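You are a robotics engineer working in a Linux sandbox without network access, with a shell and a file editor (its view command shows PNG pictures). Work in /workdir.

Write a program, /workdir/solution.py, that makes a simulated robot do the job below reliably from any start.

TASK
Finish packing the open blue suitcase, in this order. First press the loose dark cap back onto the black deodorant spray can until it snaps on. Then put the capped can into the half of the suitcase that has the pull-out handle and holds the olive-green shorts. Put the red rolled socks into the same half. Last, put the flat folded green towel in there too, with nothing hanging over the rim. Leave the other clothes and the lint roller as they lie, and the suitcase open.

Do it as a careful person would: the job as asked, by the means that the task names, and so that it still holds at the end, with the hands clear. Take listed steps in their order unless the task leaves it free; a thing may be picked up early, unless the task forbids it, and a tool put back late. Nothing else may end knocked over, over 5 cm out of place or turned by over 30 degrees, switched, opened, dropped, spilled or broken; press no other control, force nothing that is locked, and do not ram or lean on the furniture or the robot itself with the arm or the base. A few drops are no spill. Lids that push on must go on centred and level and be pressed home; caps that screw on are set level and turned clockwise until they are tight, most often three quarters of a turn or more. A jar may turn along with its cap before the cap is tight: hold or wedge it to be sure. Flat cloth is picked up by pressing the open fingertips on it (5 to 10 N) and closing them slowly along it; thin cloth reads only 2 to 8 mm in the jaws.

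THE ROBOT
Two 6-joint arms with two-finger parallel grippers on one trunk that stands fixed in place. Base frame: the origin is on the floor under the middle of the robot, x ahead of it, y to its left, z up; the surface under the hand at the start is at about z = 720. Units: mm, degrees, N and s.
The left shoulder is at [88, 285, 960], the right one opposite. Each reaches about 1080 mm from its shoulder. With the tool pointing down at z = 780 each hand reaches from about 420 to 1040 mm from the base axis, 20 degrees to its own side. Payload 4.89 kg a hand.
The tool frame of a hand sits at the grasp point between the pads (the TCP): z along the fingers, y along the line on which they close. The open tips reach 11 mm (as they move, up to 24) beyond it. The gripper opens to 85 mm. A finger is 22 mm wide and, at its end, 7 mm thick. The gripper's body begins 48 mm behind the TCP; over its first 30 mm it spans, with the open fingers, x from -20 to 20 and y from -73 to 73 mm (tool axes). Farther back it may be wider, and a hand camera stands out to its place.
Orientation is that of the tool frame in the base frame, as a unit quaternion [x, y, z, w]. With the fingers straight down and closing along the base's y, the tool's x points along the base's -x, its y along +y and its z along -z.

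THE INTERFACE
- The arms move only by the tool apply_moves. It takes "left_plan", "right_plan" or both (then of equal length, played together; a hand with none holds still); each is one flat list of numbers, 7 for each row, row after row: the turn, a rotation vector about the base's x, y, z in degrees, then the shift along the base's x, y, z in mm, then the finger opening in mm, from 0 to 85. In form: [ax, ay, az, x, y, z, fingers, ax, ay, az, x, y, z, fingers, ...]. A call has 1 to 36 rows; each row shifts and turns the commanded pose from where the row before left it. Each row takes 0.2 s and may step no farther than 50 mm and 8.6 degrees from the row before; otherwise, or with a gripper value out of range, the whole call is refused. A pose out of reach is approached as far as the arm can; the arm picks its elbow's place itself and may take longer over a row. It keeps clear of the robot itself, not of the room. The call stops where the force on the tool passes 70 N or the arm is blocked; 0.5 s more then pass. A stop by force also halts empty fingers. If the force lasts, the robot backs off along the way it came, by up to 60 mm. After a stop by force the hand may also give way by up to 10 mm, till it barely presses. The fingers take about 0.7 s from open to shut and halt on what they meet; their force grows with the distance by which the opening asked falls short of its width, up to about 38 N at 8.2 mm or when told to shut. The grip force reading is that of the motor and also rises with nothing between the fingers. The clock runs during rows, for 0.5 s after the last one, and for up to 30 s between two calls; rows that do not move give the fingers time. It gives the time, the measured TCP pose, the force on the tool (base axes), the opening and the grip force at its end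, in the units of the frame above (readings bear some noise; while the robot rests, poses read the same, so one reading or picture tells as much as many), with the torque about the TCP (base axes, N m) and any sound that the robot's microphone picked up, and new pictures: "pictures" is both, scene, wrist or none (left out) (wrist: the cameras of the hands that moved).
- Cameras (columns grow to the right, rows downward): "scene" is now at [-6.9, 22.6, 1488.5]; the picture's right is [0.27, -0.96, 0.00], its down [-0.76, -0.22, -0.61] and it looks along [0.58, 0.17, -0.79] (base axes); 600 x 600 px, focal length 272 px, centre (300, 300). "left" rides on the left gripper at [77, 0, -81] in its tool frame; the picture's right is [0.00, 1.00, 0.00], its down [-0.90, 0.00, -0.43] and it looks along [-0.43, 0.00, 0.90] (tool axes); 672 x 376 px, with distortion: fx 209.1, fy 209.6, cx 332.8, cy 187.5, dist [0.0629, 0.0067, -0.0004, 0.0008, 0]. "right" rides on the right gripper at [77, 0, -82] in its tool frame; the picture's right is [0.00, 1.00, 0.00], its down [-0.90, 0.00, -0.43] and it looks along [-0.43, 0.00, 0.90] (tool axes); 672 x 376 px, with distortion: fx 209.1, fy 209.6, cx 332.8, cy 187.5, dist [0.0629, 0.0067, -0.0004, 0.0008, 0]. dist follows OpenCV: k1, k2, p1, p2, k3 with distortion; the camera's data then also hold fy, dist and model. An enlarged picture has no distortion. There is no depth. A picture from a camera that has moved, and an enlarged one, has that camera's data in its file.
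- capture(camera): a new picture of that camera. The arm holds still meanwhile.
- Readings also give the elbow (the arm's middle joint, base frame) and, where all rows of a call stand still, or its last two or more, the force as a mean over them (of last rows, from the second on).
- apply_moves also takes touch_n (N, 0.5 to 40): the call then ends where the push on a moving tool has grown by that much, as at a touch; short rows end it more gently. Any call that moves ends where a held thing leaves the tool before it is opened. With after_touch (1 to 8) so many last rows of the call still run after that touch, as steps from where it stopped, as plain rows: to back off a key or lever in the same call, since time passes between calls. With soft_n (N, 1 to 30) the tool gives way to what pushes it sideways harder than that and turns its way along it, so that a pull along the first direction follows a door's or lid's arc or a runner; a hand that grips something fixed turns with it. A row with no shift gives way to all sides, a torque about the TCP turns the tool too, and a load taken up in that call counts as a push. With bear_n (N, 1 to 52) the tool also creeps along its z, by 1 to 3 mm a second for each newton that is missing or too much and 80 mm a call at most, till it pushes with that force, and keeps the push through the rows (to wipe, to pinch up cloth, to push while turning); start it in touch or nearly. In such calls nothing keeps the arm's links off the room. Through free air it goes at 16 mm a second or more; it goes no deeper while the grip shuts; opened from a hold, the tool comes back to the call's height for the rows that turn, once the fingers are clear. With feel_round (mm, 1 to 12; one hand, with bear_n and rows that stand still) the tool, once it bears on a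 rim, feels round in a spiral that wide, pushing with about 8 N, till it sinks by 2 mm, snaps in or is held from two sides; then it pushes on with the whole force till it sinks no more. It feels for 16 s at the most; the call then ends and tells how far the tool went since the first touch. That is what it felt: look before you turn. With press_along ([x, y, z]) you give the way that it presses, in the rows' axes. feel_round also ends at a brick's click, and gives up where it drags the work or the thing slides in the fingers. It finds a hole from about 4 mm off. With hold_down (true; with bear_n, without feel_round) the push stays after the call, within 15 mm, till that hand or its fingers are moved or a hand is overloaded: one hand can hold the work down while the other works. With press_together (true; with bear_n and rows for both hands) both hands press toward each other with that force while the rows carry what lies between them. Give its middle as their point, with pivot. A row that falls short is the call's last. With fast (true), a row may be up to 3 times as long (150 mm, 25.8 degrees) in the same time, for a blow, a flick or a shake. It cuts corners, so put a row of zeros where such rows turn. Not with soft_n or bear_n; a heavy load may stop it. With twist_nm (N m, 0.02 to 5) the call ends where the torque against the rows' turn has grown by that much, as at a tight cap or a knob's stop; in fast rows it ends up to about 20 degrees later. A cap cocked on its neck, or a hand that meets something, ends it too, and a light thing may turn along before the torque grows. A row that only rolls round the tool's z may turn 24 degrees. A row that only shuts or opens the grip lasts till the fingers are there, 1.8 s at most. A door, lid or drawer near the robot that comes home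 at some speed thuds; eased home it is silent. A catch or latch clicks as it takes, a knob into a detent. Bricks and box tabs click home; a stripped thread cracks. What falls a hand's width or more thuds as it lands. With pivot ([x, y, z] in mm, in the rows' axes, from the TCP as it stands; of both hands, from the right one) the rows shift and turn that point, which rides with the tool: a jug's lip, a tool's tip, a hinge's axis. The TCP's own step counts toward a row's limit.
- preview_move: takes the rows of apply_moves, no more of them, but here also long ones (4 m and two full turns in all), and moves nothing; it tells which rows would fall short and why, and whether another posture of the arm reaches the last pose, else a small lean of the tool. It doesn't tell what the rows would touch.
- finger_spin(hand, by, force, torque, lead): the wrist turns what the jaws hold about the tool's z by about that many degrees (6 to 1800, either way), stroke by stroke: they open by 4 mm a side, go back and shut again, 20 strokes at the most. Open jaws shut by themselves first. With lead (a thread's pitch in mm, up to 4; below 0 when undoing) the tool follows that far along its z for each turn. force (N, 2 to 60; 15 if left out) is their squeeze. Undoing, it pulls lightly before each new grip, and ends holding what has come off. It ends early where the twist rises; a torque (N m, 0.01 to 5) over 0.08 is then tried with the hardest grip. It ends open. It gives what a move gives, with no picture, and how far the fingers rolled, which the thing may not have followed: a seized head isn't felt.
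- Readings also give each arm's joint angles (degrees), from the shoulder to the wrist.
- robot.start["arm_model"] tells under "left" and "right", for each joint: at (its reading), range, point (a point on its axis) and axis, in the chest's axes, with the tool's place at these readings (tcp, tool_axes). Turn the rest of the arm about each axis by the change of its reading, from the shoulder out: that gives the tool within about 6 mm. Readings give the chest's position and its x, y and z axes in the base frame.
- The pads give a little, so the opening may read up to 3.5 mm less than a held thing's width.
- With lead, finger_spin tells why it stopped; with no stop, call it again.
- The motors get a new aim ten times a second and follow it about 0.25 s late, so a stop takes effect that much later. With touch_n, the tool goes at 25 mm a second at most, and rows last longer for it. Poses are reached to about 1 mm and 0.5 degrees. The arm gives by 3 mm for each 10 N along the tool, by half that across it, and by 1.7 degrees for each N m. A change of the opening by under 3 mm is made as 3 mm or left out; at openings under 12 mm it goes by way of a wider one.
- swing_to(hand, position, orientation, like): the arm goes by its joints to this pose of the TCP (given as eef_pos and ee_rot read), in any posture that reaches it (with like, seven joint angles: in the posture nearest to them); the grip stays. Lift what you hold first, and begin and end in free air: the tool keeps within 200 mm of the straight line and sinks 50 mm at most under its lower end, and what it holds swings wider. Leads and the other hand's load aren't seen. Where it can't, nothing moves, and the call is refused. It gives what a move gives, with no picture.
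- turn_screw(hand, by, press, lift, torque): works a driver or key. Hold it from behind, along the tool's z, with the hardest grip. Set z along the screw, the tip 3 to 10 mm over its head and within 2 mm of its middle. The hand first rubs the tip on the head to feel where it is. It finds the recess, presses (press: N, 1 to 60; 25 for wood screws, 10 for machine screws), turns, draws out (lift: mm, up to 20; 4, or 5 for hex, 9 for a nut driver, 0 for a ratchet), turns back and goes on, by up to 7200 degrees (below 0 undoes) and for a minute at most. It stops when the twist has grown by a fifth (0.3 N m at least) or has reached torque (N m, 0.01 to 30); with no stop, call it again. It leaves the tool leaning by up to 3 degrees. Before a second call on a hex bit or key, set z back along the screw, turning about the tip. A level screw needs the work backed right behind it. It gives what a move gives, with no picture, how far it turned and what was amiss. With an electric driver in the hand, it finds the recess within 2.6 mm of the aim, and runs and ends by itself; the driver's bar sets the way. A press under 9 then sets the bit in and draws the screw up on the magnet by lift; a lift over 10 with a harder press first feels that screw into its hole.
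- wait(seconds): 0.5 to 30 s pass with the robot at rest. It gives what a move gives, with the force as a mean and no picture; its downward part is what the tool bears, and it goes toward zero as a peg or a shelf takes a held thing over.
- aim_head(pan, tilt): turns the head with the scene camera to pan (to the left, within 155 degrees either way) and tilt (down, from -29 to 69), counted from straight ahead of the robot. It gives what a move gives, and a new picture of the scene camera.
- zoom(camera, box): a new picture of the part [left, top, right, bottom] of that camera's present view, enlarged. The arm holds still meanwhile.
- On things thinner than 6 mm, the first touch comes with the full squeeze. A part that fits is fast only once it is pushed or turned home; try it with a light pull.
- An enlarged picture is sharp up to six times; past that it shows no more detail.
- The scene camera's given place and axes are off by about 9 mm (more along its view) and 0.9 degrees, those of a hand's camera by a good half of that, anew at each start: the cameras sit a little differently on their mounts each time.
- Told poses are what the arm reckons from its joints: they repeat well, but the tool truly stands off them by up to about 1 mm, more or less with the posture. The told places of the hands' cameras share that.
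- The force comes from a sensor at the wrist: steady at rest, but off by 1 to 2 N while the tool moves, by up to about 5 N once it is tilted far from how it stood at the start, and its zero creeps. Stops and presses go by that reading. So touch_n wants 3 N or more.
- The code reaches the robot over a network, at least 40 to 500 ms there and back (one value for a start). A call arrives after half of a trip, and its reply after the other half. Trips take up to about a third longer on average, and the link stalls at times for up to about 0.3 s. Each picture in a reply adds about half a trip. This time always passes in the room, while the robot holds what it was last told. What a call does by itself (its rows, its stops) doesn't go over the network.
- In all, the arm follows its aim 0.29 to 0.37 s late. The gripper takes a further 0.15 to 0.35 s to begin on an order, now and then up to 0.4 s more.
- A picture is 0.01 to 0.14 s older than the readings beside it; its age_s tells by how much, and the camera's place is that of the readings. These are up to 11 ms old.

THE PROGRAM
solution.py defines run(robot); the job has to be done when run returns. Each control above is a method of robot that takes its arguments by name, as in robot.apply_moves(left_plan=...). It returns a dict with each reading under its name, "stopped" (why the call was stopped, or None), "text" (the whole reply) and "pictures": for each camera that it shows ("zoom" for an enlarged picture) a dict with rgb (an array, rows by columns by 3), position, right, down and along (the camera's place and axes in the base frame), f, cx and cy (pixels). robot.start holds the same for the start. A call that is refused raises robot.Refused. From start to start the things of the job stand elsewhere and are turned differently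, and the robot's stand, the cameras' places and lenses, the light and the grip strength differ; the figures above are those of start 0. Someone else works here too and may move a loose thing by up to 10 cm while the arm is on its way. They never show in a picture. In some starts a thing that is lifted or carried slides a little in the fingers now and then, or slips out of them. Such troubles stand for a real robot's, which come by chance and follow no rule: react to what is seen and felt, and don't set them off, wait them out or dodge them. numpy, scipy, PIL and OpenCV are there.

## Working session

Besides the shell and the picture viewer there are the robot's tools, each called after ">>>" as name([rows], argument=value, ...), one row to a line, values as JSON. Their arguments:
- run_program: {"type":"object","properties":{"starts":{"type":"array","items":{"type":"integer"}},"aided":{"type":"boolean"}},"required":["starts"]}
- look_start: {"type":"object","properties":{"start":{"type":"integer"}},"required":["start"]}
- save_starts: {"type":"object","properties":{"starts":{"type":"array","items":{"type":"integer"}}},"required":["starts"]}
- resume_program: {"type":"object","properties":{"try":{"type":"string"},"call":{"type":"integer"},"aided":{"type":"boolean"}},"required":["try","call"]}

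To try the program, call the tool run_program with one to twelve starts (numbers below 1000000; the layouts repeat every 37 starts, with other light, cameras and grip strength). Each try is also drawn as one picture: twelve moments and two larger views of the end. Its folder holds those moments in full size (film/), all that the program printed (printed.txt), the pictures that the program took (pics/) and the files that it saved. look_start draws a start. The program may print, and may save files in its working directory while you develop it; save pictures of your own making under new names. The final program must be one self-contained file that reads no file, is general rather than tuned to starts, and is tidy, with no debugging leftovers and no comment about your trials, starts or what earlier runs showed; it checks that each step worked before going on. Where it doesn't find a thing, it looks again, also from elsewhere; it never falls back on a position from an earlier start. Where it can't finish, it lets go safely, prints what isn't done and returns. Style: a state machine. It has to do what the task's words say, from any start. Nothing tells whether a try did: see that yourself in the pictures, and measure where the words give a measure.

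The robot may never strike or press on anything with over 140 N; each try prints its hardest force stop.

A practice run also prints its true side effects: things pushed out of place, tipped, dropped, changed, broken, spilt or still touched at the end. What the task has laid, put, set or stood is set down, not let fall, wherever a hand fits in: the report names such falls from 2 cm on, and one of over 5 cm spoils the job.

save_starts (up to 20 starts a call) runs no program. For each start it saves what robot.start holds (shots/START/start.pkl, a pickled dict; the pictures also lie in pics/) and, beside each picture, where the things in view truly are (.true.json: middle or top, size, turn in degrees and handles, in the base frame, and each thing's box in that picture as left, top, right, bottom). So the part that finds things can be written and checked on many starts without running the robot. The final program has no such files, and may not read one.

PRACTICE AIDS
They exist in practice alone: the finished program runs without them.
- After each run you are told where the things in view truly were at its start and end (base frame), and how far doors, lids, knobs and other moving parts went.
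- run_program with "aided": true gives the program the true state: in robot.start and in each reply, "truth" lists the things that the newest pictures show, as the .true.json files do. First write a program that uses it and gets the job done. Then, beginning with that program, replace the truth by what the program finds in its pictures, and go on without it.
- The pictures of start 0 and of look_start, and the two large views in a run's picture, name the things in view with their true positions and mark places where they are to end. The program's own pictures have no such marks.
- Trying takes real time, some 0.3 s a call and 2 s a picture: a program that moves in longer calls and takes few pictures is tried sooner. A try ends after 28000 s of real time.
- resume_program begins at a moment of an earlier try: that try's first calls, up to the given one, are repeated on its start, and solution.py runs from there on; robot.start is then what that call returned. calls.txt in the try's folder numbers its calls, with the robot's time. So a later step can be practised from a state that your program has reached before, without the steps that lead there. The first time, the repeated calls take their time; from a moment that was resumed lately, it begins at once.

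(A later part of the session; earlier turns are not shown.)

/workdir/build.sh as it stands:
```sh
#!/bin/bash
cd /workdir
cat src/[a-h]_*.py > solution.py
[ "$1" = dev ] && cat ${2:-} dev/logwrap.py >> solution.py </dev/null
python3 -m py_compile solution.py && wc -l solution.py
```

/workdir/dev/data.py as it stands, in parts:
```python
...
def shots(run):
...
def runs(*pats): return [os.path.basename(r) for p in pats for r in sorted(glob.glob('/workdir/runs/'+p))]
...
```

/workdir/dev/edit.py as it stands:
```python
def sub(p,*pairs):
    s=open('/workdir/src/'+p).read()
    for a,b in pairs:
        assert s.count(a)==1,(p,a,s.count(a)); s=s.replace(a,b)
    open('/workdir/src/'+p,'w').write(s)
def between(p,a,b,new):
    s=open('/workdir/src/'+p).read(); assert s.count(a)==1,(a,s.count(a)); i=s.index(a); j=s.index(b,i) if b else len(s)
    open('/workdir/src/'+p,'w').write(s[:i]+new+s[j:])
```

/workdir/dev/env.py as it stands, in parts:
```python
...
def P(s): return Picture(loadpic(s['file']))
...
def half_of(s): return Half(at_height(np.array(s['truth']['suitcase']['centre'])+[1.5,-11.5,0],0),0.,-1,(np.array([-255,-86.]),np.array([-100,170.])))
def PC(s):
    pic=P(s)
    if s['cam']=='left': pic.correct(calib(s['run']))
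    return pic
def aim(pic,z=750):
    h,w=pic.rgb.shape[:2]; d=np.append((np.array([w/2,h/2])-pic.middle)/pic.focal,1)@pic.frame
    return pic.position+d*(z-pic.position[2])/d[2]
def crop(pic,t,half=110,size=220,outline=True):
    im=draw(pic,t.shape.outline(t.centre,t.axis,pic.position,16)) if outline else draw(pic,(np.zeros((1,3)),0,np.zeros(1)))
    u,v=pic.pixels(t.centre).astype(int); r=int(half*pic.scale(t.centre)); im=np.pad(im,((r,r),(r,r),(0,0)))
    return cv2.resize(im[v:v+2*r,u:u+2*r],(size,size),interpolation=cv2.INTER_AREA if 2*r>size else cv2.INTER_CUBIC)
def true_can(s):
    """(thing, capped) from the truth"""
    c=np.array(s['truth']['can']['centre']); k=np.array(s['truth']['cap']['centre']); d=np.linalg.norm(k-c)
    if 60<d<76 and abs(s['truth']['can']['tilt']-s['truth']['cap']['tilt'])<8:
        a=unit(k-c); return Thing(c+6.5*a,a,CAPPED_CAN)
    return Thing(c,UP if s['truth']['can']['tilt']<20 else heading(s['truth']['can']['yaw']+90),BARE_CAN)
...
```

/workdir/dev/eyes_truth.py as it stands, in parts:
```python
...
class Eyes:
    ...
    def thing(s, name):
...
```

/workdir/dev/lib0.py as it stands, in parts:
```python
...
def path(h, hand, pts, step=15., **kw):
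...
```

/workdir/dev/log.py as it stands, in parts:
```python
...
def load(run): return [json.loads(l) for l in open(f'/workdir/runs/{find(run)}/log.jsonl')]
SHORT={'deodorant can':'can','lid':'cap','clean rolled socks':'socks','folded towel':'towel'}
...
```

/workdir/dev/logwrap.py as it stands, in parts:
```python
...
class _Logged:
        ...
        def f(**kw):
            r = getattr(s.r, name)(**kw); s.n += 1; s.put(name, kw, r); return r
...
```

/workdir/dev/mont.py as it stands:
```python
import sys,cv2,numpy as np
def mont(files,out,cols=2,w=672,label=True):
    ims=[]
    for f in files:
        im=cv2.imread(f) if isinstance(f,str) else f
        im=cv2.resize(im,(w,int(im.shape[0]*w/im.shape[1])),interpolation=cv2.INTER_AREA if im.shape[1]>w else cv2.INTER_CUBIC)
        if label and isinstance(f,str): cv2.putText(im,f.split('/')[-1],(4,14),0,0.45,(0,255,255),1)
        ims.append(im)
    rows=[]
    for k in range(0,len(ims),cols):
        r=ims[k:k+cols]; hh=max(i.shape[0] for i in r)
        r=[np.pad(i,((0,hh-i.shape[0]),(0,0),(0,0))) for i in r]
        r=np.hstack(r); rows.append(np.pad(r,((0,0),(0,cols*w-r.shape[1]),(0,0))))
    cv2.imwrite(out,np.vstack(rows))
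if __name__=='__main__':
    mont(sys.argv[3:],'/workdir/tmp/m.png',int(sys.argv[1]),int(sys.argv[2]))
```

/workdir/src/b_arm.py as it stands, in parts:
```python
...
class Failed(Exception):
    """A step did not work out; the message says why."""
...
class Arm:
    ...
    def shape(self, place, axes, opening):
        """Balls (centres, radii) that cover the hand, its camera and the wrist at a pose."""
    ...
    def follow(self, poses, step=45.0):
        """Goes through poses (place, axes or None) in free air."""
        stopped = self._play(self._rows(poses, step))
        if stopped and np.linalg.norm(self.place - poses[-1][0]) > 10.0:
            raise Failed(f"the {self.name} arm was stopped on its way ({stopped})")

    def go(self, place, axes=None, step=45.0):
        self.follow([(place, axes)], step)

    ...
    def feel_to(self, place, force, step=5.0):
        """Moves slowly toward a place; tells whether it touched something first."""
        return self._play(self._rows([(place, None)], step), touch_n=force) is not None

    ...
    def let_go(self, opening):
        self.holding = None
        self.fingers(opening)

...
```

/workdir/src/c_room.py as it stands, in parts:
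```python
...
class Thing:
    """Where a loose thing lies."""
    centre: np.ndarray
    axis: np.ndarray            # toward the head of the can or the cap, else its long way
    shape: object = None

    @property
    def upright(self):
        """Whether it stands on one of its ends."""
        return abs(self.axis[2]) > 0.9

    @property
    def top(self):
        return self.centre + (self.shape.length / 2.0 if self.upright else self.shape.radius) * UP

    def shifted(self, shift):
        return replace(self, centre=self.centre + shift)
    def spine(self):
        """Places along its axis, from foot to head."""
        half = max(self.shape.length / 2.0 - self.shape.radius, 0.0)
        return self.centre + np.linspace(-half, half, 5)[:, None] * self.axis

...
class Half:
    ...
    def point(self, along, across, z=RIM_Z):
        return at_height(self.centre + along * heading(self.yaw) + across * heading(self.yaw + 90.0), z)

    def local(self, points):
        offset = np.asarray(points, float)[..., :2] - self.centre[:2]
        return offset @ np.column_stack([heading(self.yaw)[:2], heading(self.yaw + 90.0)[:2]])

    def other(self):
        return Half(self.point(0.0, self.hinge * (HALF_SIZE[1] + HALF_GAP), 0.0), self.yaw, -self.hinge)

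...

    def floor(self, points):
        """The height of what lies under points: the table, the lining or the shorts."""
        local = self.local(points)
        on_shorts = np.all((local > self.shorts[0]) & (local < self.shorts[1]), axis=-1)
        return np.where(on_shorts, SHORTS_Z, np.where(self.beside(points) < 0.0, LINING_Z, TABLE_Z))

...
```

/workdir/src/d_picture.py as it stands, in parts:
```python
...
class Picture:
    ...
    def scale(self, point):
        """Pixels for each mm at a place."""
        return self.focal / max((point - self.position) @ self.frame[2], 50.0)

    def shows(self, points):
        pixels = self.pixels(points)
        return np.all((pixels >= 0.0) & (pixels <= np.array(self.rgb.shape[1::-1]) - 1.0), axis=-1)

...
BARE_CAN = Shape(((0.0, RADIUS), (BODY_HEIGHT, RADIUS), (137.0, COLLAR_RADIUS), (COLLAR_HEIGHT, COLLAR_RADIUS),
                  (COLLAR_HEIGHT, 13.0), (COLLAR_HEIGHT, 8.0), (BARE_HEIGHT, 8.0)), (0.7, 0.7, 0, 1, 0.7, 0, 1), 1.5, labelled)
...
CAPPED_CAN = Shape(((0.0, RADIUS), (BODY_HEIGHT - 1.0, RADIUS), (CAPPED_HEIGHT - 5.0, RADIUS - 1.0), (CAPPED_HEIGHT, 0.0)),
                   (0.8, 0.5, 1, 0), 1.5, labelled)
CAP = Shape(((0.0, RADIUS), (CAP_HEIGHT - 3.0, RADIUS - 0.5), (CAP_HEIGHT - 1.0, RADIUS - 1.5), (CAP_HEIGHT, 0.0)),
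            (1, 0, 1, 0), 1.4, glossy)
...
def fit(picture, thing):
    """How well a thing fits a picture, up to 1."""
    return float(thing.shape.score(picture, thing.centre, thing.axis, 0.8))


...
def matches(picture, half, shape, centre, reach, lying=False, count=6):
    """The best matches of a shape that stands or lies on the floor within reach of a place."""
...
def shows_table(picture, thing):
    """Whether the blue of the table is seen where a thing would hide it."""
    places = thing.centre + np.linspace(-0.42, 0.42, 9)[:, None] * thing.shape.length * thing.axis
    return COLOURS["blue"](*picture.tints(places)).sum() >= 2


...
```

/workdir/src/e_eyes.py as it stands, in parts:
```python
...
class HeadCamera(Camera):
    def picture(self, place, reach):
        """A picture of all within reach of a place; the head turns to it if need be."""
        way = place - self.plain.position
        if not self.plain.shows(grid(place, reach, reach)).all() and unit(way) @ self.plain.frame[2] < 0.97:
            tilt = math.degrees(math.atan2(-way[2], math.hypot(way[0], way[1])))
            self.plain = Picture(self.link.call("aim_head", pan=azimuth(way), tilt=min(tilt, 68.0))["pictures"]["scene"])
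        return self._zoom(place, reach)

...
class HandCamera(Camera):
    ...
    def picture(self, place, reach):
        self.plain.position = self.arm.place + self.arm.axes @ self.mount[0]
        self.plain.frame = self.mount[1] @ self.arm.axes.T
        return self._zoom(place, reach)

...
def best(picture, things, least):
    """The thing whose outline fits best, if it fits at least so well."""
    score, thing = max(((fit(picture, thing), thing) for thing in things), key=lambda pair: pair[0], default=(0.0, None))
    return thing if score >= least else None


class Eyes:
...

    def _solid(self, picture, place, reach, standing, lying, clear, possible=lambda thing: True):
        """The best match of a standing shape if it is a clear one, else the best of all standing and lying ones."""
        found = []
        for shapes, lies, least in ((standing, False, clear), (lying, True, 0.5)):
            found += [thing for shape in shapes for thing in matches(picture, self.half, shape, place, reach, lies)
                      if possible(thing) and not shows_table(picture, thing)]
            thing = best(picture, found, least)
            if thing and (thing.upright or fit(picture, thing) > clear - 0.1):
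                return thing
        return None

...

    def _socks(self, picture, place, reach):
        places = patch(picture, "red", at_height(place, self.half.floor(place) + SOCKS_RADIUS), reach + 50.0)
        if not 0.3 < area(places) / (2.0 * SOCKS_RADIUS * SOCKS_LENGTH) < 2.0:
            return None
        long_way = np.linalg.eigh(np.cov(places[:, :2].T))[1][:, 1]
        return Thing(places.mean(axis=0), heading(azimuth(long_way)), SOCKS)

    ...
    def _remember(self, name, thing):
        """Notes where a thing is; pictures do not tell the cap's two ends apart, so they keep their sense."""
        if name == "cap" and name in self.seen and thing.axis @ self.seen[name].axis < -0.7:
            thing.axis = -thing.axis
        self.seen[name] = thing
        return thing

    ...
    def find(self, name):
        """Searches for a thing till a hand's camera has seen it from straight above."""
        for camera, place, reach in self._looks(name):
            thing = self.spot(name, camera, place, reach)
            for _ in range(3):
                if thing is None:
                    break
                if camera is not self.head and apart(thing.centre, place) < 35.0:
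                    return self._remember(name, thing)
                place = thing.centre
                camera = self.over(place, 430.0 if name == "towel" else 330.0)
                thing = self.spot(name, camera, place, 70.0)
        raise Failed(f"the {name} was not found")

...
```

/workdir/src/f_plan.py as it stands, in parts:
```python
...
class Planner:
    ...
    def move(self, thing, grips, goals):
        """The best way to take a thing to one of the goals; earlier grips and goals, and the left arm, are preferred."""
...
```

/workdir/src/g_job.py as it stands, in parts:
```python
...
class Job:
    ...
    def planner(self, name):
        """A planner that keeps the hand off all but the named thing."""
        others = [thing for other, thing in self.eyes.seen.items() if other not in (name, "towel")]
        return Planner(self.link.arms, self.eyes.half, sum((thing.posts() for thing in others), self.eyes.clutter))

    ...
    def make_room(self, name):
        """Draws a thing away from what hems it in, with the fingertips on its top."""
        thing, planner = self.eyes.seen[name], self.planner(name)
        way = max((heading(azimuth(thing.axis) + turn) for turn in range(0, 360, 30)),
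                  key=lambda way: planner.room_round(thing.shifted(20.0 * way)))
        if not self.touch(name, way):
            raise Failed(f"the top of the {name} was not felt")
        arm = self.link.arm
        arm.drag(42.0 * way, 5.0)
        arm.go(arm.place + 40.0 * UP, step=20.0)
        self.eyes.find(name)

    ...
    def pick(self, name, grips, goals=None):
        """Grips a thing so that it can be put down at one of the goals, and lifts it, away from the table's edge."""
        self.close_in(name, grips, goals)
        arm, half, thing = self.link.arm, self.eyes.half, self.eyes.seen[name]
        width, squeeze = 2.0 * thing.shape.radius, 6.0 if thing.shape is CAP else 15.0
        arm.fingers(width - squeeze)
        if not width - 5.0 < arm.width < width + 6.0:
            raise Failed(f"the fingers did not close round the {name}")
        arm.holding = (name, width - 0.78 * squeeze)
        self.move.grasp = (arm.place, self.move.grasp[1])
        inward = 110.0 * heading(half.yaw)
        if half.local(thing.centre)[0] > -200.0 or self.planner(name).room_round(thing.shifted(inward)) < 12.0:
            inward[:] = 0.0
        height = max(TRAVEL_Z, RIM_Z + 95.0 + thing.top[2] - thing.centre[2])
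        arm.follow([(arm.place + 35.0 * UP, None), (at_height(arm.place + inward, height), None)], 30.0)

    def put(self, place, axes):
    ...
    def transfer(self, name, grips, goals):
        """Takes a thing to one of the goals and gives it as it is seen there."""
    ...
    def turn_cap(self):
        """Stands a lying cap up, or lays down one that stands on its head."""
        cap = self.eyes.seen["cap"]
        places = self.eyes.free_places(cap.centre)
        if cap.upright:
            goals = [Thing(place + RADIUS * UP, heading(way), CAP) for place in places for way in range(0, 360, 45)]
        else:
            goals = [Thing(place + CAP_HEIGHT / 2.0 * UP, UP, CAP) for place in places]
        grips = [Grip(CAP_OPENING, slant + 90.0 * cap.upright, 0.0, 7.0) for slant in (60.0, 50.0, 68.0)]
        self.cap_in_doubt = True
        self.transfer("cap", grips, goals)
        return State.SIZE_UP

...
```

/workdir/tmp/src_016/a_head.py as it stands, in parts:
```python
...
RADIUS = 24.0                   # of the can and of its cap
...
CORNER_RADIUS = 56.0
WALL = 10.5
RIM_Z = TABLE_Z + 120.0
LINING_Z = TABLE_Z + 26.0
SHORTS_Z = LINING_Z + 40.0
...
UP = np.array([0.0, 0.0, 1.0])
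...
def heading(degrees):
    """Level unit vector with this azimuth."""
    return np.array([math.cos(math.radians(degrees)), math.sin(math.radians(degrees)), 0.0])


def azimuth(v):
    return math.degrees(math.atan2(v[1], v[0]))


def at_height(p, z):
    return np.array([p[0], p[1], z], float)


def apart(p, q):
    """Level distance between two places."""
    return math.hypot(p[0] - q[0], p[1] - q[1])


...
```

View /workdir/tmp/m.png

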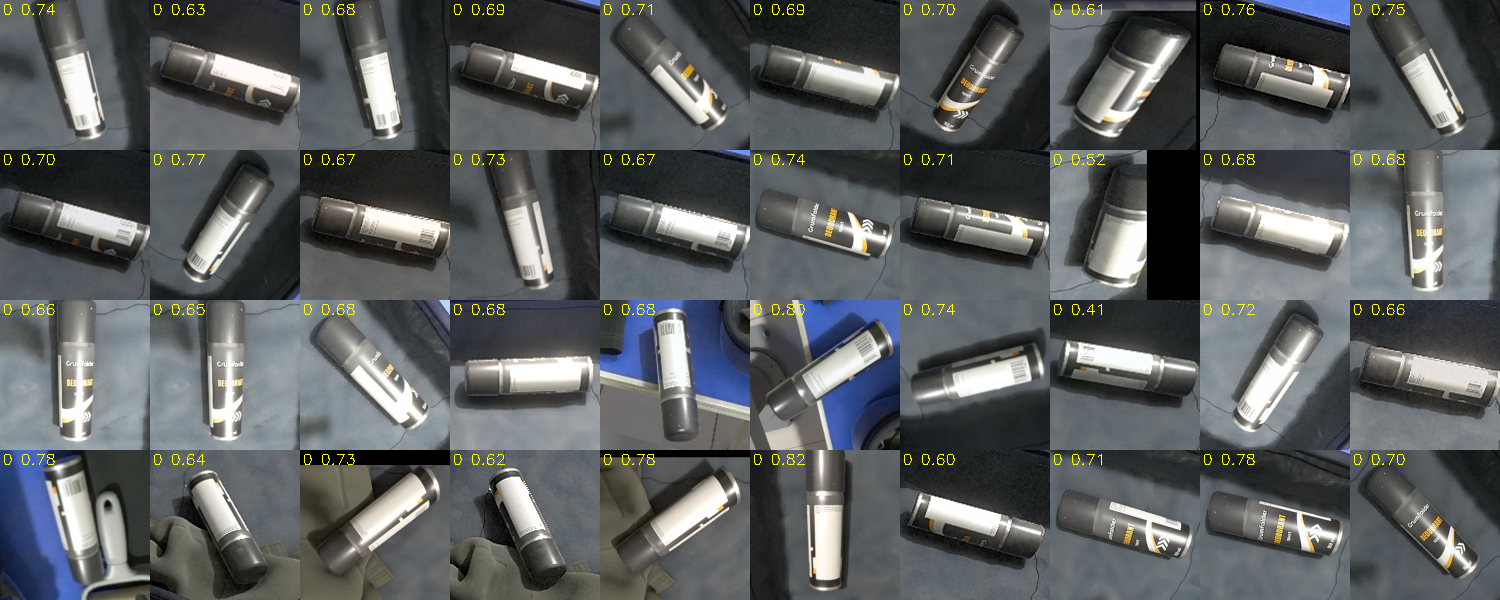

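```bash
cd /workdir; python3 - <<'E'
import sys; sys.path.insert(0,'dev')
from edit import *
sub('d_picture.py',('''    """Whether the blue of the table is seen where a thing would hide it."""
    places = thing.centre + np.linspace(-0.42, 0.42, 9)[:, None] * thing.shape.length * thing.axis
''','''    """Whether the blue of the table is seen where a thing's top would hide it; its sides may mirror that blue."""
    places = thing.top + np.linspace(-0.42, 0.42, 9)[:, None] * thing.shape.length * at_height(thing.axis, 0.0)
'''))
E
cat > tmp/t43.py <<'E'
import sys; sys.path.insert(0,'dev')
from env import *
import pickle
from multiprocessing import Pool
cv2.setNumThreads(1)
def work(r):
    out=[];seen=set()
    for s in shots(r):
        if not s['zoom'] or 'can' not in s['truth'] or 'cap' not in s['truth']: continue
        if s['state'] not in('survey','size_up','seat_cap','press_cap'): continue
        pic=PC(s) if s['state']!='survey' or s['n']>20 else P(s); half=half_of(s)
        can=true_can(s); capc=np.array(s['truth']['cap']['centre'],float)
        place=aim(pic,760); w=pic.rgb.shape[0]/2/pic.scale(place)
        if s['cam']!='scene' and pic.position[2]<1040: continue
        if s['cam']=='scene' and w>520: continue
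        reach=min(w,380)
        for name,shape,c in(('bare',BARE_CAN,can.centre if can.upright and can.shape is BARE_CAN else None),('capped',CAPPED_CAN,can.centre if can.upright and can.shape is CAPPED_CAN else None),('cap',CAP,capc if s['truth']['cap']['tilt']<10 and capc[2]<745 else None)):
            ms=[m for m in matches(pic,half,shape,place,reach) if not shows_table(pic,m)]
            if name=='cap':
                def clear(cap):
                    sight = cap.centre + np.linspace(0.0, 0.6, 40)[:, None, None] * (pic.position - cap.centre)
                    return np.linalg.norm(sight - can.spine(), axis=-1).min() > RADIUS + 12.0
                ms=[m for m in ms if clear(m)]
                vis=c is not None and clear(Thing(c,UP,CAP))
            else: vis=c is not None
            vis=vis and apart(c,place)<reach-10 and pic.shows(c)
            tr=[fit(pic,m) for m in ms if c is not None and apart(m.centre,c)<25]
            fa=[(fit(pic,m),m.centre.round().tolist()) for m in ms if apart(m.centre,capc if name=='cap' else can.centre)>=25]
            out.append(dict(run=r,n=s['n'],cam=s['cam'],name=name,vis=bool(vis),true=max(tr,default=0),false=max(fa,default=(0,None)),off=apart(c,pic.position) if c is not None else None))
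    return out
if __name__=='__main__':
    R=runs('016*','019*','020*','021*','022*')
    with Pool(2) as p: res=sum(p.map(work,R,1),[])
    pickle.dump(res,open('tmp/t43.pkl','wb'))
E
time python3 tmp/t43.py 2>&1 | tail; cat > tmp/t44.py <<'E'
import pickle,numpy as np
res=pickle.load(open('tmp/t43.pkl','rb'))
for name in('bare','capped','cap'):
  for cam in('scene','left'):
    R=[r for r in res if r['name']==name and (r['cam']=='scene')==(cam=='scene')]
    T=sorted((round(r['true'],2),r['run'],r['n']) for r in R if r['vis']); F=sorted(((round(r['false'][0],2),r['run'],r['n'],r['false'][1]) for r in R),key=lambda x:-x[0])
    print(name,cam,len(T),'true pct',np.percentile([t[0] for t in T],[0,5,25,50]).round(2) if T else None,T[:5]); print('    false',len(F),np.percentile([f[0] for f in F],[50,90,100]).round(2),F[:5])
E
python3 tmp/t44.py
```

```text
bare scene 28 true pct [0.68 0.69 0.72 0.74] [(0.68, '016_start103', 4), (0.68, '019_start200', 4), (0.7, '016_start106', 4), (0.7, '020_start7', 4), (0.7, '021_start2', 97)]
    false 38 [0.31 0.4  0.42] [(0.42, '019_start204', 4, [251.0, 181.0, 797.0]), (0.42, '021_start0', 183, [357.0, 79.0, 797.0]), (0.41, '016_start104', 4, [341.0, 150.0, 797.0]), (0.41, '019_start104', 4, [341.0, 150.0, 797.0]), (0.4, '016_start107', 4, [308.0, 139.0, 797.0])]
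bare left 196 true pct [0.55 0.67 0.76 0.8 ] [(0.55, '019_start205', 6), (0.62, '019_start205', 19), (0.62, '021_start0', 196), (0.63, '021_start12', 24), (0.65, '020_start4', 6)]
    false 409 [0.3  0.49 0.57] [(0.57, '019_start203', 6, [320.0, 181.0, 797.0]), (0.56, '021_start6', 24, [414.0, 178.0, 797.0]), (0.55, '019_start104', 22, [375.0, 180.0, 797.0]), (0.55, '020_start11', 6, [369.0, 80.0, 797.0]), (0.55, '022_start6', 24, [416.0, 178.0, 797.0])]
capped scene 0 true pct None []
    false 38 [0.35 0.47 0.58] [(0.58, '016_start13', 88, [381.0, 522.0, 804.0]), (0.58, '021_start0', 185, [384.0, 532.0, 804.0]), (0.55, '016_start13', 83, [364.0, -526.0, 830.0]), (0.5, '022_start1', 7, [360.0, -513.0, 830.0]), (0.45, '021_start0', 191, [383.0, -539.0, 830.0])]
capped left 57 true pct [0.7  0.74 0.86 0.9 ] [(0.7, '016_start13', 49), (0.72, '016_start13', 40), (0.72, '019_start206', 59), (0.74, '016_start101', 40), (0.78, '019_start205', 54)]
    false 409 [0.34 0.43 0.5 ] [(0.5, '019_start202', 18, [428.0, -291.0, 830.0]), (0.5, '022_start6', 28, [282.0, 185.0, 804.0]), (0.49, '016_start106', 40, [272.0, 107.0, 804.0]), (0.48, '016_start101', 18, [324.0, -285.0, 830.0]), (0.48, '016_start103', 18, [400.0, -398.0, 830.0])]
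cap scene 21 true pct [0.   0.53 0.69 0.71] [(0, '016_start103', 4), (0.53, '020_start7', 4), (0.67, '020_start4', 4), (0.68, '021_start6', 4), (0.69, '019_start206', 4)]
    false 38 [0.46 0.57 0.68] [(0.68, '016_start103', 4, [428.0, 66.0, 742.0]), (0.58, '016_start13', 83, [331.0, -427.0, 768.0]), (0.58, '016_start13', 88, [401.0, 545.0, 742.0]), (0.58, '022_start1', 7, [333.0, -426.0, 768.0]), (0.56, '021_start0', 191, [332.0, -423.0, 768.0])]
cap left 179 true pct [0.   0.43 0.69 0.75] [(0, '016_start105', 18), (0, '019_start201', 18), (0, '019_start202', 18), (0, '019_start205', 31), (0, '020_start5', 18)]
    false 409 [0.45 0.55 0.86] [(0.86, '022_start0', 174, [756.0, 27.0, 742.0]), (0.86, '022_start0', 219, [756.0, 29.0, 742.0]), (0.83, '022_start0', 189, [756.0, 27.0, 742.0]), (0.82, '022_start0', 204, [756.0, 27.0, 742.0]), (0.78, '022_start0', 158, [757.0, 27.0, 742.0])]
real	3m18.964s
user	6m3.260s
sys	0m6.021s
```

```bash
cd /workdir; cat > tmp/t44.py <<'E'
import sys; sys.path.insert(0,'dev')
from env import *
import pickle
res=pickle.load(open('tmp/t43.pkl','rb'))
R=[r for r in res if r['name']=='cap' and r['cam']!='scene']
T=sorted((round(r['true'],2),r['run'],r['n'],round(r['off'])) for r in R if r['vis'] and r['off']<75); print(len(T),T[:12])
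F=sorted((r for r in R if r['false'][0]>0.55),key=lambda r:-r['false'][0]); ims=[]; seen=set()
for r in F:
    key=(r['run'],tuple(np.round(np.array(r['false'][1])/40)))
    if key in seen: continue
    seen.add(key)
    s=[s for s in shots(r['run']) if s['n']==r['n']][0]; pic=PC(s); t=Thing(np.array(r['false'][1]),UP,CAP)
    print(round(r['false'][0],2),r['run'],r['n'],half_of(s).local(t.centre).round())
    im=crop(pic,t,110,250); cv2.putText(im,f"{r['false'][0]:.2f}",(2,14),0,0.5,(0,255,255)); ims.append(im)
ims=ims[:18]; ims+=[np.zeros_like(ims[0])]*(-len(ims)%6)
cv2.imwrite('tmp/m.png',np.vstack([np.hstack(ims[i:i+6]) for i in range(0,len(ims),6)]))
E
python3 tmp/t44.py
```

```text
46 [(0.63, '022_start6', 43, 72), (0.76, '022_start1', 21, 73), (0.78, '016_start107', 8, 70), (0.8, '016_start100', 8, 75), (0.81, '016_start105', 20, 74), (0.82, '016_start102', 8, 69), (0.82, '016_start105', 22, 74), (0.82, '021_start12', 24, 31), (0.83, '016_start106', 22, 70), (0.83, '019_start205', 37, 39), (0.83, '021_start12', 8, 73), (0.84, '016_start102', 24, 22)]
0.86 022_start0 174 [292. 175.]
0.72 022_start0 136 [308. 145.]
0.68 016_start104 101 [310. 150.]
0.63 021_start0 196 [-320.  282.]
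0.61 016_start103 20 [-214.   64.]
0.6 020_start4 40 [-334.   74.]
0.59 016_start13 62 [-326.  -15.]
0.59 019_start200 20 [-268.  109.]
0.59 019_start202 40 [-330.   41.]
0.57 021_start6 28 [-338.  288.]
0.57 016_start104 61 [-72.   6.]
0.56 022_start2 124 [314. 137.]
0.56 020_start4 18 [-306. -298.]
0.56 022_start2 114 [316. 136.]
0.56 022_start2 122 [-326.   99.]
0.56 016_start104 20 [-266.  107.]
0.56 022_start6 95 [-334.  284.]
0.56 021_start2 60 [-216.   83.]
0.55 016_start13 92 [-318.  152.]
0.55 020_start9 33 [-66. 316.]
0.55 020_start3 33 [-88. 122.]
```

View /workdir/tmp/m.png

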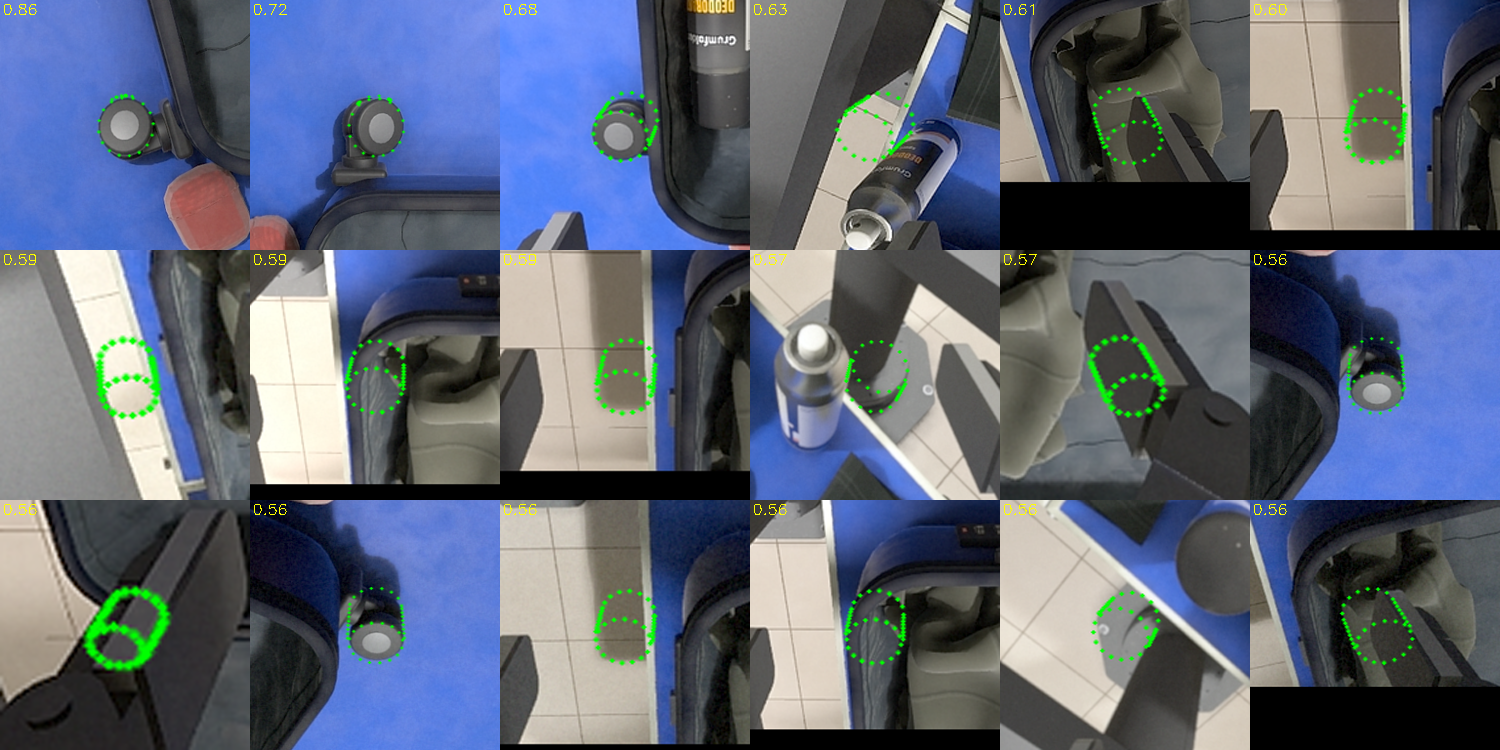

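```bash
cd /workdir; cat > tmp/t45.py <<'E'
import sys; sys.path.insert(0,'dev')
import log,glob,os,numpy as np
for r in sorted(glob.glob('runs/0*')):
    r=os.path.basename(r)
    try: L=log.load(r)
    except Exception: continue
    last={}; first={}
    for d in L:
        for t in d.get('truth') or []:
            n=log.SHORT.get(t['name'],t['name']); c=np.array(t['centre'])
            if n in last and n not in first and np.linalg.norm(c-last[n])>8:
                first[n]=1
                ok={'cap':('take_cap','seat_cap','press_cap'),'can':('pack_can',),'socks':('pack_socks',),'towel':('take_towel','lay_towel','inspect')}.get(n,())
                if d.get('state') not in ok or (abs(c[2]-last[n][2])<3 and np.linalg.norm(c-last[n])<120): print(r,n,d['n'],d.get('state'),last[n],c)
            last[n]=c
E
python3 tmp/t45.py | tail -40
```

```text
019_start200 towel 108 take_towel [402. 700. 725.] [405. 720. 726.]
019_start201 towel 91 take_towel [402. 650. 725.] [402. 673. 727.]
019_start202 towel 91 take_towel [452. 700. 725.] [451. 722. 727.]
019_start203 towel 89 take_towel [352. 700. 725.] [354. 721. 727.]
019_start204 towel 106 take_towel [402. 700. 725.] [403. 716. 726.]
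019_start205 towel 103 take_towel [402. 650. 725.] [402. 671. 727.]
019_start206 can 55 pack_can [277.  67. 797.] [304.  60. 797.]
019_start206 towel 120 take_towel [402. 600. 725.] [403. 619. 727.]
020_start11 towel 91 take_towel [402. 600. 725.] [403. 620. 726.]
020_start3 towel 108 take_towel [402. 600. 725.] [403. 620. 727.]
020_start4 towel 119 take_towel [452. 650. 725.] [455. 668. 727.]
020_start5 towel 104 take_towel [352. 600. 725.] [351. 620. 727.]
020_start7 towel 92 take_towel [402. 700. 725.] [403. 716. 726.]
020_start9 towel 105 take_towel [352. 600. 725.] [355. 620. 727.]
021_start0 cap 31 turn_cap [349. 110. 741.] [349. 110. 952.]
021_start0 lint roller 97 turn_cap [456. 208. 745.] [458. 196. 738.]
021_start12 towel 103 take_towel [352. 650. 725.] [352. 671. 726.]
021_start2 cap 31 turn_cap [450.  60. 741.] [450.  60. 951.]
021_start6 can 33 survey [343. 183. 797.] [ 344.  182. 1011.]
022_start0 cap 31 turn_cap [348. 110. 741.] [347. 110. 950.]
022_start0 suitcase 147 take_cap [ 512. -134.  780.] [ 511. -130.  899.]
022_start0 back left wheel 147 take_cap [822.   2. 748.] [820.   1. 947.]
022_start0 back left castor 147 take_cap [802.  11. 753.] [800.   9. 952.]
022_start0 back right wheel 147 take_cap [ 822. -295.  753.] [ 822. -253.  794.]
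022_start0 baggage label 147 take_cap [528.  67. 816.] [ 526.   24. 1034.]
022_start0 suitcase pull handle 147 take_cap [ 407. -148.  734.] [ 406. -119.  853.]
022_start0 suitcase lid 148 seat_cap [ 514. -550.  750.] [ 491. -557.  758.]
022_start0 lid inner wheel 148 seat_cap [ 823. -399.  753.] [ 785. -378.  772.]
022_start0 pull handle release button 153 size_up [ 225. -148.  734.] [ 179. -179.  734.]
022_start0 first lock dial 154 size_up [328.  52. 782.] [261.  30. 782.]
022_start0 second lock dial 154 size_up [343.  52. 782.] [275.  32. 782.]
022_start0 third lock dial 154 size_up [357.  52. 782.] [289.  33. 782.]
022_start0 back right castor 156 size_up [ 802. -305.  754.] [ 768. -277.  753.]
022_start1 can 47 survey [331.  85. 797.] [ 331.   86. 1012.]
022_start1 towel 144 take_towel [402. 600. 725.] [403. 621. 727.]
022_start2 cap 31 turn_cap [449.  59. 741.] [449.  59. 951.]
022_start2 grey lint roller roll 35 turn_cap [634. 162. 750.] [642. 163. 747.]
022_start6 can 33 survey [345. 182. 797.] [ 344.  182. 1011.]
022_start6 cap 67 take_cap [450. 160. 741.] [481. 175. 741.]
022_start6 towel 139 take_towel [452. 700. 725.] [453. 721. 726.]
```

```bash
cd /workdir; python3 tmp/t45.py | grep -v "towel\|022_start0\|turn_cap" | head -40; python3 dev/log.py 022_start6 60 72 | cut -c1-200;  python3 dev/log.py 019_start206 50 66 | cut -c1-200
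```

```text
010_start0 can 62 take_can [243. 136. 797.] [242. 137. 952.]
010_start0 socks 78 take_socks [702. 120. 748.] [701. 120. 912.]
012_start1 can 69 take_can [333.  84. 797.] [333.  84. 951.]
012_start1 socks 85 take_socks [750.  70. 748.] [749.  70. 915.]
012_start12 can 70 take_can [281. 125. 797.] [281. 125. 952.]
012_start12 socks 86 take_socks [700. 120. 748.] [700. 120. 914.]
012_start13 can 68 take_can [229. 135. 797.] [248. 138. 888.]
012_start13 lint roller 70 lay_can [455. 208. 745.] [459. 228. 741.]
012_start2 can 68 take_can [329.  94. 797.] [328.  94. 953.]
012_start2 socks 85 take_socks [800.  70. 749.] [800.  70. 914.]
012_start28 can 69 take_can [286. 139. 797.] [286. 139. 952.]
012_start28 socks 85 take_socks [701. 120. 748.] [700. 120. 915.]
012_start3 can 69 take_can [296.  79. 797.] [296.  79. 951.]
012_start3 socks 85 take_socks [751.  70. 748.] [750.  70. 915.]
012_start36 can 49 seat_cap [244. 120. 798.] [245. 120. 806.]
012_start36 socks 83 take_socks [700. 120. 748.] [700. 120. 917.]
012_start4 can 69 take_can [327. 133. 797.] [327. 133. 952.]
012_start4 socks 85 take_socks [800. 120. 748.] [799. 120. 916.]
012_start5 can 68 take_can [253.  88. 797.] [253.  88. 952.]
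012_start5 socks 84 take_socks [701.  70. 749.] [700.  70. 914.]
012_start6 can 69 take_can [344. 185. 797.] [343. 184. 953.]
012_start6 socks 85 take_socks [800. 170. 748.] [799. 170. 915.]
018_start7 olive shorts 58 pack_can [381. -56. 770.] [378. -63. 765.]
019_start206 can 55 pack_can [277.  67. 797.] [304.  60. 797.]
021_start6 can 33 survey [343. 183. 797.] [ 344.  182. 1011.]
022_start1 can 47 survey [331.  85. 797.] [ 331.   86. 1012.]
022_start6 can 33 survey [345. 182. 797.] [ 344.  182. 1011.]
022_start6 cap 67 take_cap [450. 160. 741.] [481. 175. 741.]
     > best 0.81 0.42 ; spot can left bare [396.6, 184.0, 797.0] up err [1.6, -1.0, 0.0]
60 141.2 size_up  [442.9,185.6,967.0] Fz -0.3 w 85.2  can[395,185,797]t0 cap[450,160,741]t0
61 zoom left can[395,185,797]t0 cap[450,160,741]t0
     > best 0.78 0.43 ; spot can left bare [396.4, 184.2, 797.0] up err [1.4, -0.8, 0.0]
62 143.5 size_up  [498.7,160.7,966.8] Fz 0.0 w 85.2  can[395,185,797]t0 cap[450,160,741]t0
63 zoom left can[395,185,797]t0 cap[450,160,741]t0
     > best 0.86 0.40 ; spot cap left cap [451.0, 159.8, 741.5] up err [1.0, -0.2, 0.5] ; plan left o62.0 sl-14.0 room -1 z [-0.21, -0.12, -0.97] goal [451.0, 160.0, 742.0] ; plan left o0.0 sl90.0 roo
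64 150.1 take_cap  [444.2,157.5,822.0] Fz 0.0 w 0.0  can[395,185,797]t0 cap[450,160,741]t0
65 151.2 take_cap  [444.4,157.6,822.2] Fz 0.3 w 0.0  can[395,185,797]t0 cap[450,160,741]t0
66 154.3 take_cap touch=3.5 [444.8,156.2,787.1] Fz -0.3 w 0.0 stopped in row 11 (left h can[390,183,799]t4 cap[450,160,741]t0
67 157.5 take_cap bear_=5.0 [481.0,176.6,787.0] Fz 3.5 w 0.0  can[395,185,797]t0 cap[481,175,741]t0
68 158.8 take_cap  [480.6,177.1,826.1] Fz -0.7 w 0.0  can[395,185,797]t0 cap[481,175,741]t0
69 160.7 take_cap  [412.0,135.5,966.8] Fz -0.3 w 84.8  can[395,185,797]t0 cap[481,175,741]t0
70 zoom left can[395,185,797]t0 cap[481,175,741]t0
     > best 0.87 ; spot cap left cap [482.1, 174.1, 741.5] up err [1.1, -0.9, 0.5] ; plan left o62.0 sl-14.0 room 10 z [-0.12, -0.21, -0.97] goal [482.0, 174.0, 742.0]
71 163.9 take_cap  [489.6,185.9,929.6] Fz 0.6 w 61.9  can[395,185,797]t0 cap[481,175,741]t0
72 zoom left can[395,185,797]t0 cap[481,175,741]t0
50 zoom left can[276,69,797]t0 cap[276,69,864]t0
     > best 0.81 0.28 ; check can 1.0 capped [277.3, 67.9, 803.5] up err [1.3, -1.1, 6.5]
51 111.4 pack_can touch=4.0 [320.6,101.9,865.7] Fz 1.0 w 85.1  can[276,69,797]t0 cap[276,69,864]t0
52 zoom left can[276,69,797]t0 cap[276,69,864]t0
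     > best 0.80 0.27 ; check can 1.3 capped [276.3, 67.0, 803.5] up err [0.3, -2.0, 6.5]
53 116.8 pack_can touch=4.0 [276.2,65.6,802.9] Fz 1.1 w 85.1  can[276,69,797]t0 cap[276,69,864]t0
54 118.8 pack_can  [276.3,65.8,803.0] Fz 1.1 w 47.2  can[277,67,797]t0 cap[277,67,864]t0
55 121.2 pack_can  [358.7,66.0,967.1] Fz 0.7 w 32.4 stopped in row 8 (left ha can[304,60,797]t1 cap[305,61,865]t1
     > ! Slipped the can slipped out of the fingers
56 122.9 pack_can  [358.7,66.0,967.0] Fz 0.4 w 47.5  can[303,59,797]t0 cap[303,59,864]t0
57 124.2 pack_can  [358.7,65.9,967.0] Fz 0.3 w 47.5  can[303,59,797]t0 cap[303,59,864]t0
58 127.7 size_up  [404.8,67.4,967.6] Fz 0.1 w 85.1  can[303,59,797]t0 cap[303,59,864]t0
59 zoom left can[303,59,797]t0 cap[303,59,864]t0
     > best 0.72 0.18 ; spot can left capped [305.3, 57.9, 803.5] up err [2.3, -1.1, 6.5]
60 130.3 size_up  [350.8,58.5,967.0] Fz -0.5 w 85.1  can[303,59,797]t0 cap[303,59,864]t0
61 zoom left can[303,59,797]t0 cap[303,59,864]t0
     > best 0.95 0.28 ; spot can left capped [305.1, 57.9, 803.5] up err [2.1, -1.1, 6.5] ; plan left o85.0 sl65.0 room 25 z [-0.58, -0.69, -0.42] goal [734.0, -220.0, 770.0]
62 135.2 pack_can  [340.1,99.3,945.6] Fz 1.0 w 85.1  can[303,59,797]t0 cap[303,59,864]t0
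63 zoom left can[303,59,797]t0 cap[303,59,864]t0
     > best 0.82 0.39 ; check can 0.6 capped [304.6, 58.0, 803.5] up err [1.6, -1.0, 6.5]
64 140.5 pack_can touch=4.0 [340.0,99.4,865.0] Fz 1.3 w 85.1  can[303,59,797]t0 cap[303,59,864]t0
65 zoom left can[303,59,797]t0 cap[303,59,864]t0
     > best 0.77 0.29 ; check can 1.7 capped [303.6, 56.6, 803.5] up err [0.6, -2.4, 6.5]
66 145.9 pack_can touch=4.0 [304.4,56.5,804.2] Fz 1.0 w 85.1  can[303,59,797]t0 cap[303,59,864]t0
```

```bash
cd /workdir; python3 - <<'E'
import sys; sys.path.insert(0,'dev')
from edit import *
sub('a_head.py',('''WALL = 10.5
''','''WALL = 10.5
WHEEL = (310.0, 145.0)          # along and across a half
'''))
sub('c_room.py',('''    shape: object = None

    @property
    def upright''','''    shape: object = None
    sure: bool = True           # whether the picture left no doubt that it is the thing

    @property
    def upright'''),
('''    def floor(self, points):''','''    def wheels(self):
        """Where the wheels may be, at either end."""
        return [half.point(end * WHEEL[0], side * WHEEL[1])
                for half in (self, self.other()) for end in (-1.0, 1.0) for side in (-1.0, 1.0)]

    def floor(self, points):'''))
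between('e_eyes.py','    def _solid(','    def _socks(','''    def _solid(self, picture, place, reach, standing, lying, possible=lambda thing: True):
        """The best match of a shape that stands or, unless that is a sure one, lies; each is (shapes, sure fit)."""
        found = []
        for (shapes, _), lies in ((standing, False), (lying, True)):
            found += [thing for shape in shapes for thing in matches(picture, self.half, shape, place, reach, lies)
                      if possible(thing) and not shows_table(picture, thing)]
            thing = best(picture, found, 0.5)
            if thing and fit(picture, thing) > (standing if thing.upright else lying)[1]:
                return thing
        return thing and replace(thing, sure=False)

    def _can(self, picture, place, reach):
        shapes = BARE_CAN, CAPPED_CAN
        return self._solid(picture, place, reach, (shapes, 0.62), (shapes[self.link.snapped:], 0.55))

    def _cap(self, picture, place, reach):
        def possible(cap):
            """The can's top and the suitcase's wheels look much like the cap."""
            sight = cap.centre + np.linspace(0.0, 0.6, 40)[:, None, None] * (picture.position - cap.centre)
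            return (np.linalg.norm(sight - self.seen["can"].spine(), axis=-1).min() > RADIUS + 12.0
                    and min(apart(cap.centre, wheel) for wheel in self.half.wheels()) > 55.0)

        return self._solid(picture, place, reach, ([CAP], 0.68), ([CAP], 0.6), possible)

''')
sub('e_eyes.py',('''                if camera is not self.head and apart(thing.centre, place) < 35.0:
                    return self._remember(name, thing)
''','''                if thing.sure and camera is not self.head and apart(thing.centre, place) < 35.0:
                    return self._remember(name, thing)
'''))
E
grep -n "Cloth(" src/*
```

```text
src/c_room.py:39:class Cloth(Thing):
src/e_eyes.py:148:        return Cloth(centre, heading(angle + 90.0 * (size[1] > size[0])), places=places, flat=flat)
```

```bash
cd /workdir; python3 - <<'E'
import sys; sys.path.insert(0,'dev')
from edit import *
sub('g_job.py',('''        self.move.grasp = (arm.place, self.move.grasp[1])
        inward''','''        self.move.grasp = (arm.place, self.move.grasp[1])
        if arm.feel_to(arm.place + 35.0 * UP, 8.0):
            arm.go(self.move.grasp[0])
            arm.let_go(self.move.grip.opening)
            raise Failed(f"the {name} does not come free")
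        inward'''),
('''        arm.follow([(arm.place + 35.0 * UP, None), (at_height(arm.place + inward, height), None)], 30.0)
''','''        arm.go(at_height(arm.place + inward, height), step=30.0)
'''),
('''        way = max((heading(azimuth(thing.axis) + turn) for turn in range(0, 360, 30)),
''','''        turns = (90, 270) if name == "cap" and not thing.upright else range(0, 360, 30)
        way = max((heading(azimuth(thing.axis) + turn) for turn in turns),
'''),
('''        self.cap_in_doubt = True
        self.transfer("cap", grips, goals)''','''        if goals and not cap.upright and self.planner("cap").move(cap, grips, goals).room < 0.0:
            cap.axis = -cap.axis
        self.cap_in_doubt = True
        self.transfer("cap", grips, goals)'''))
E
python3 dev/mkmess.py "{0:['lay_cap'],2:['lay_cap'],4:['lay_cap']}"; ./build.sh dev tmp/inject.py
```

```text
1504 solution.py
```

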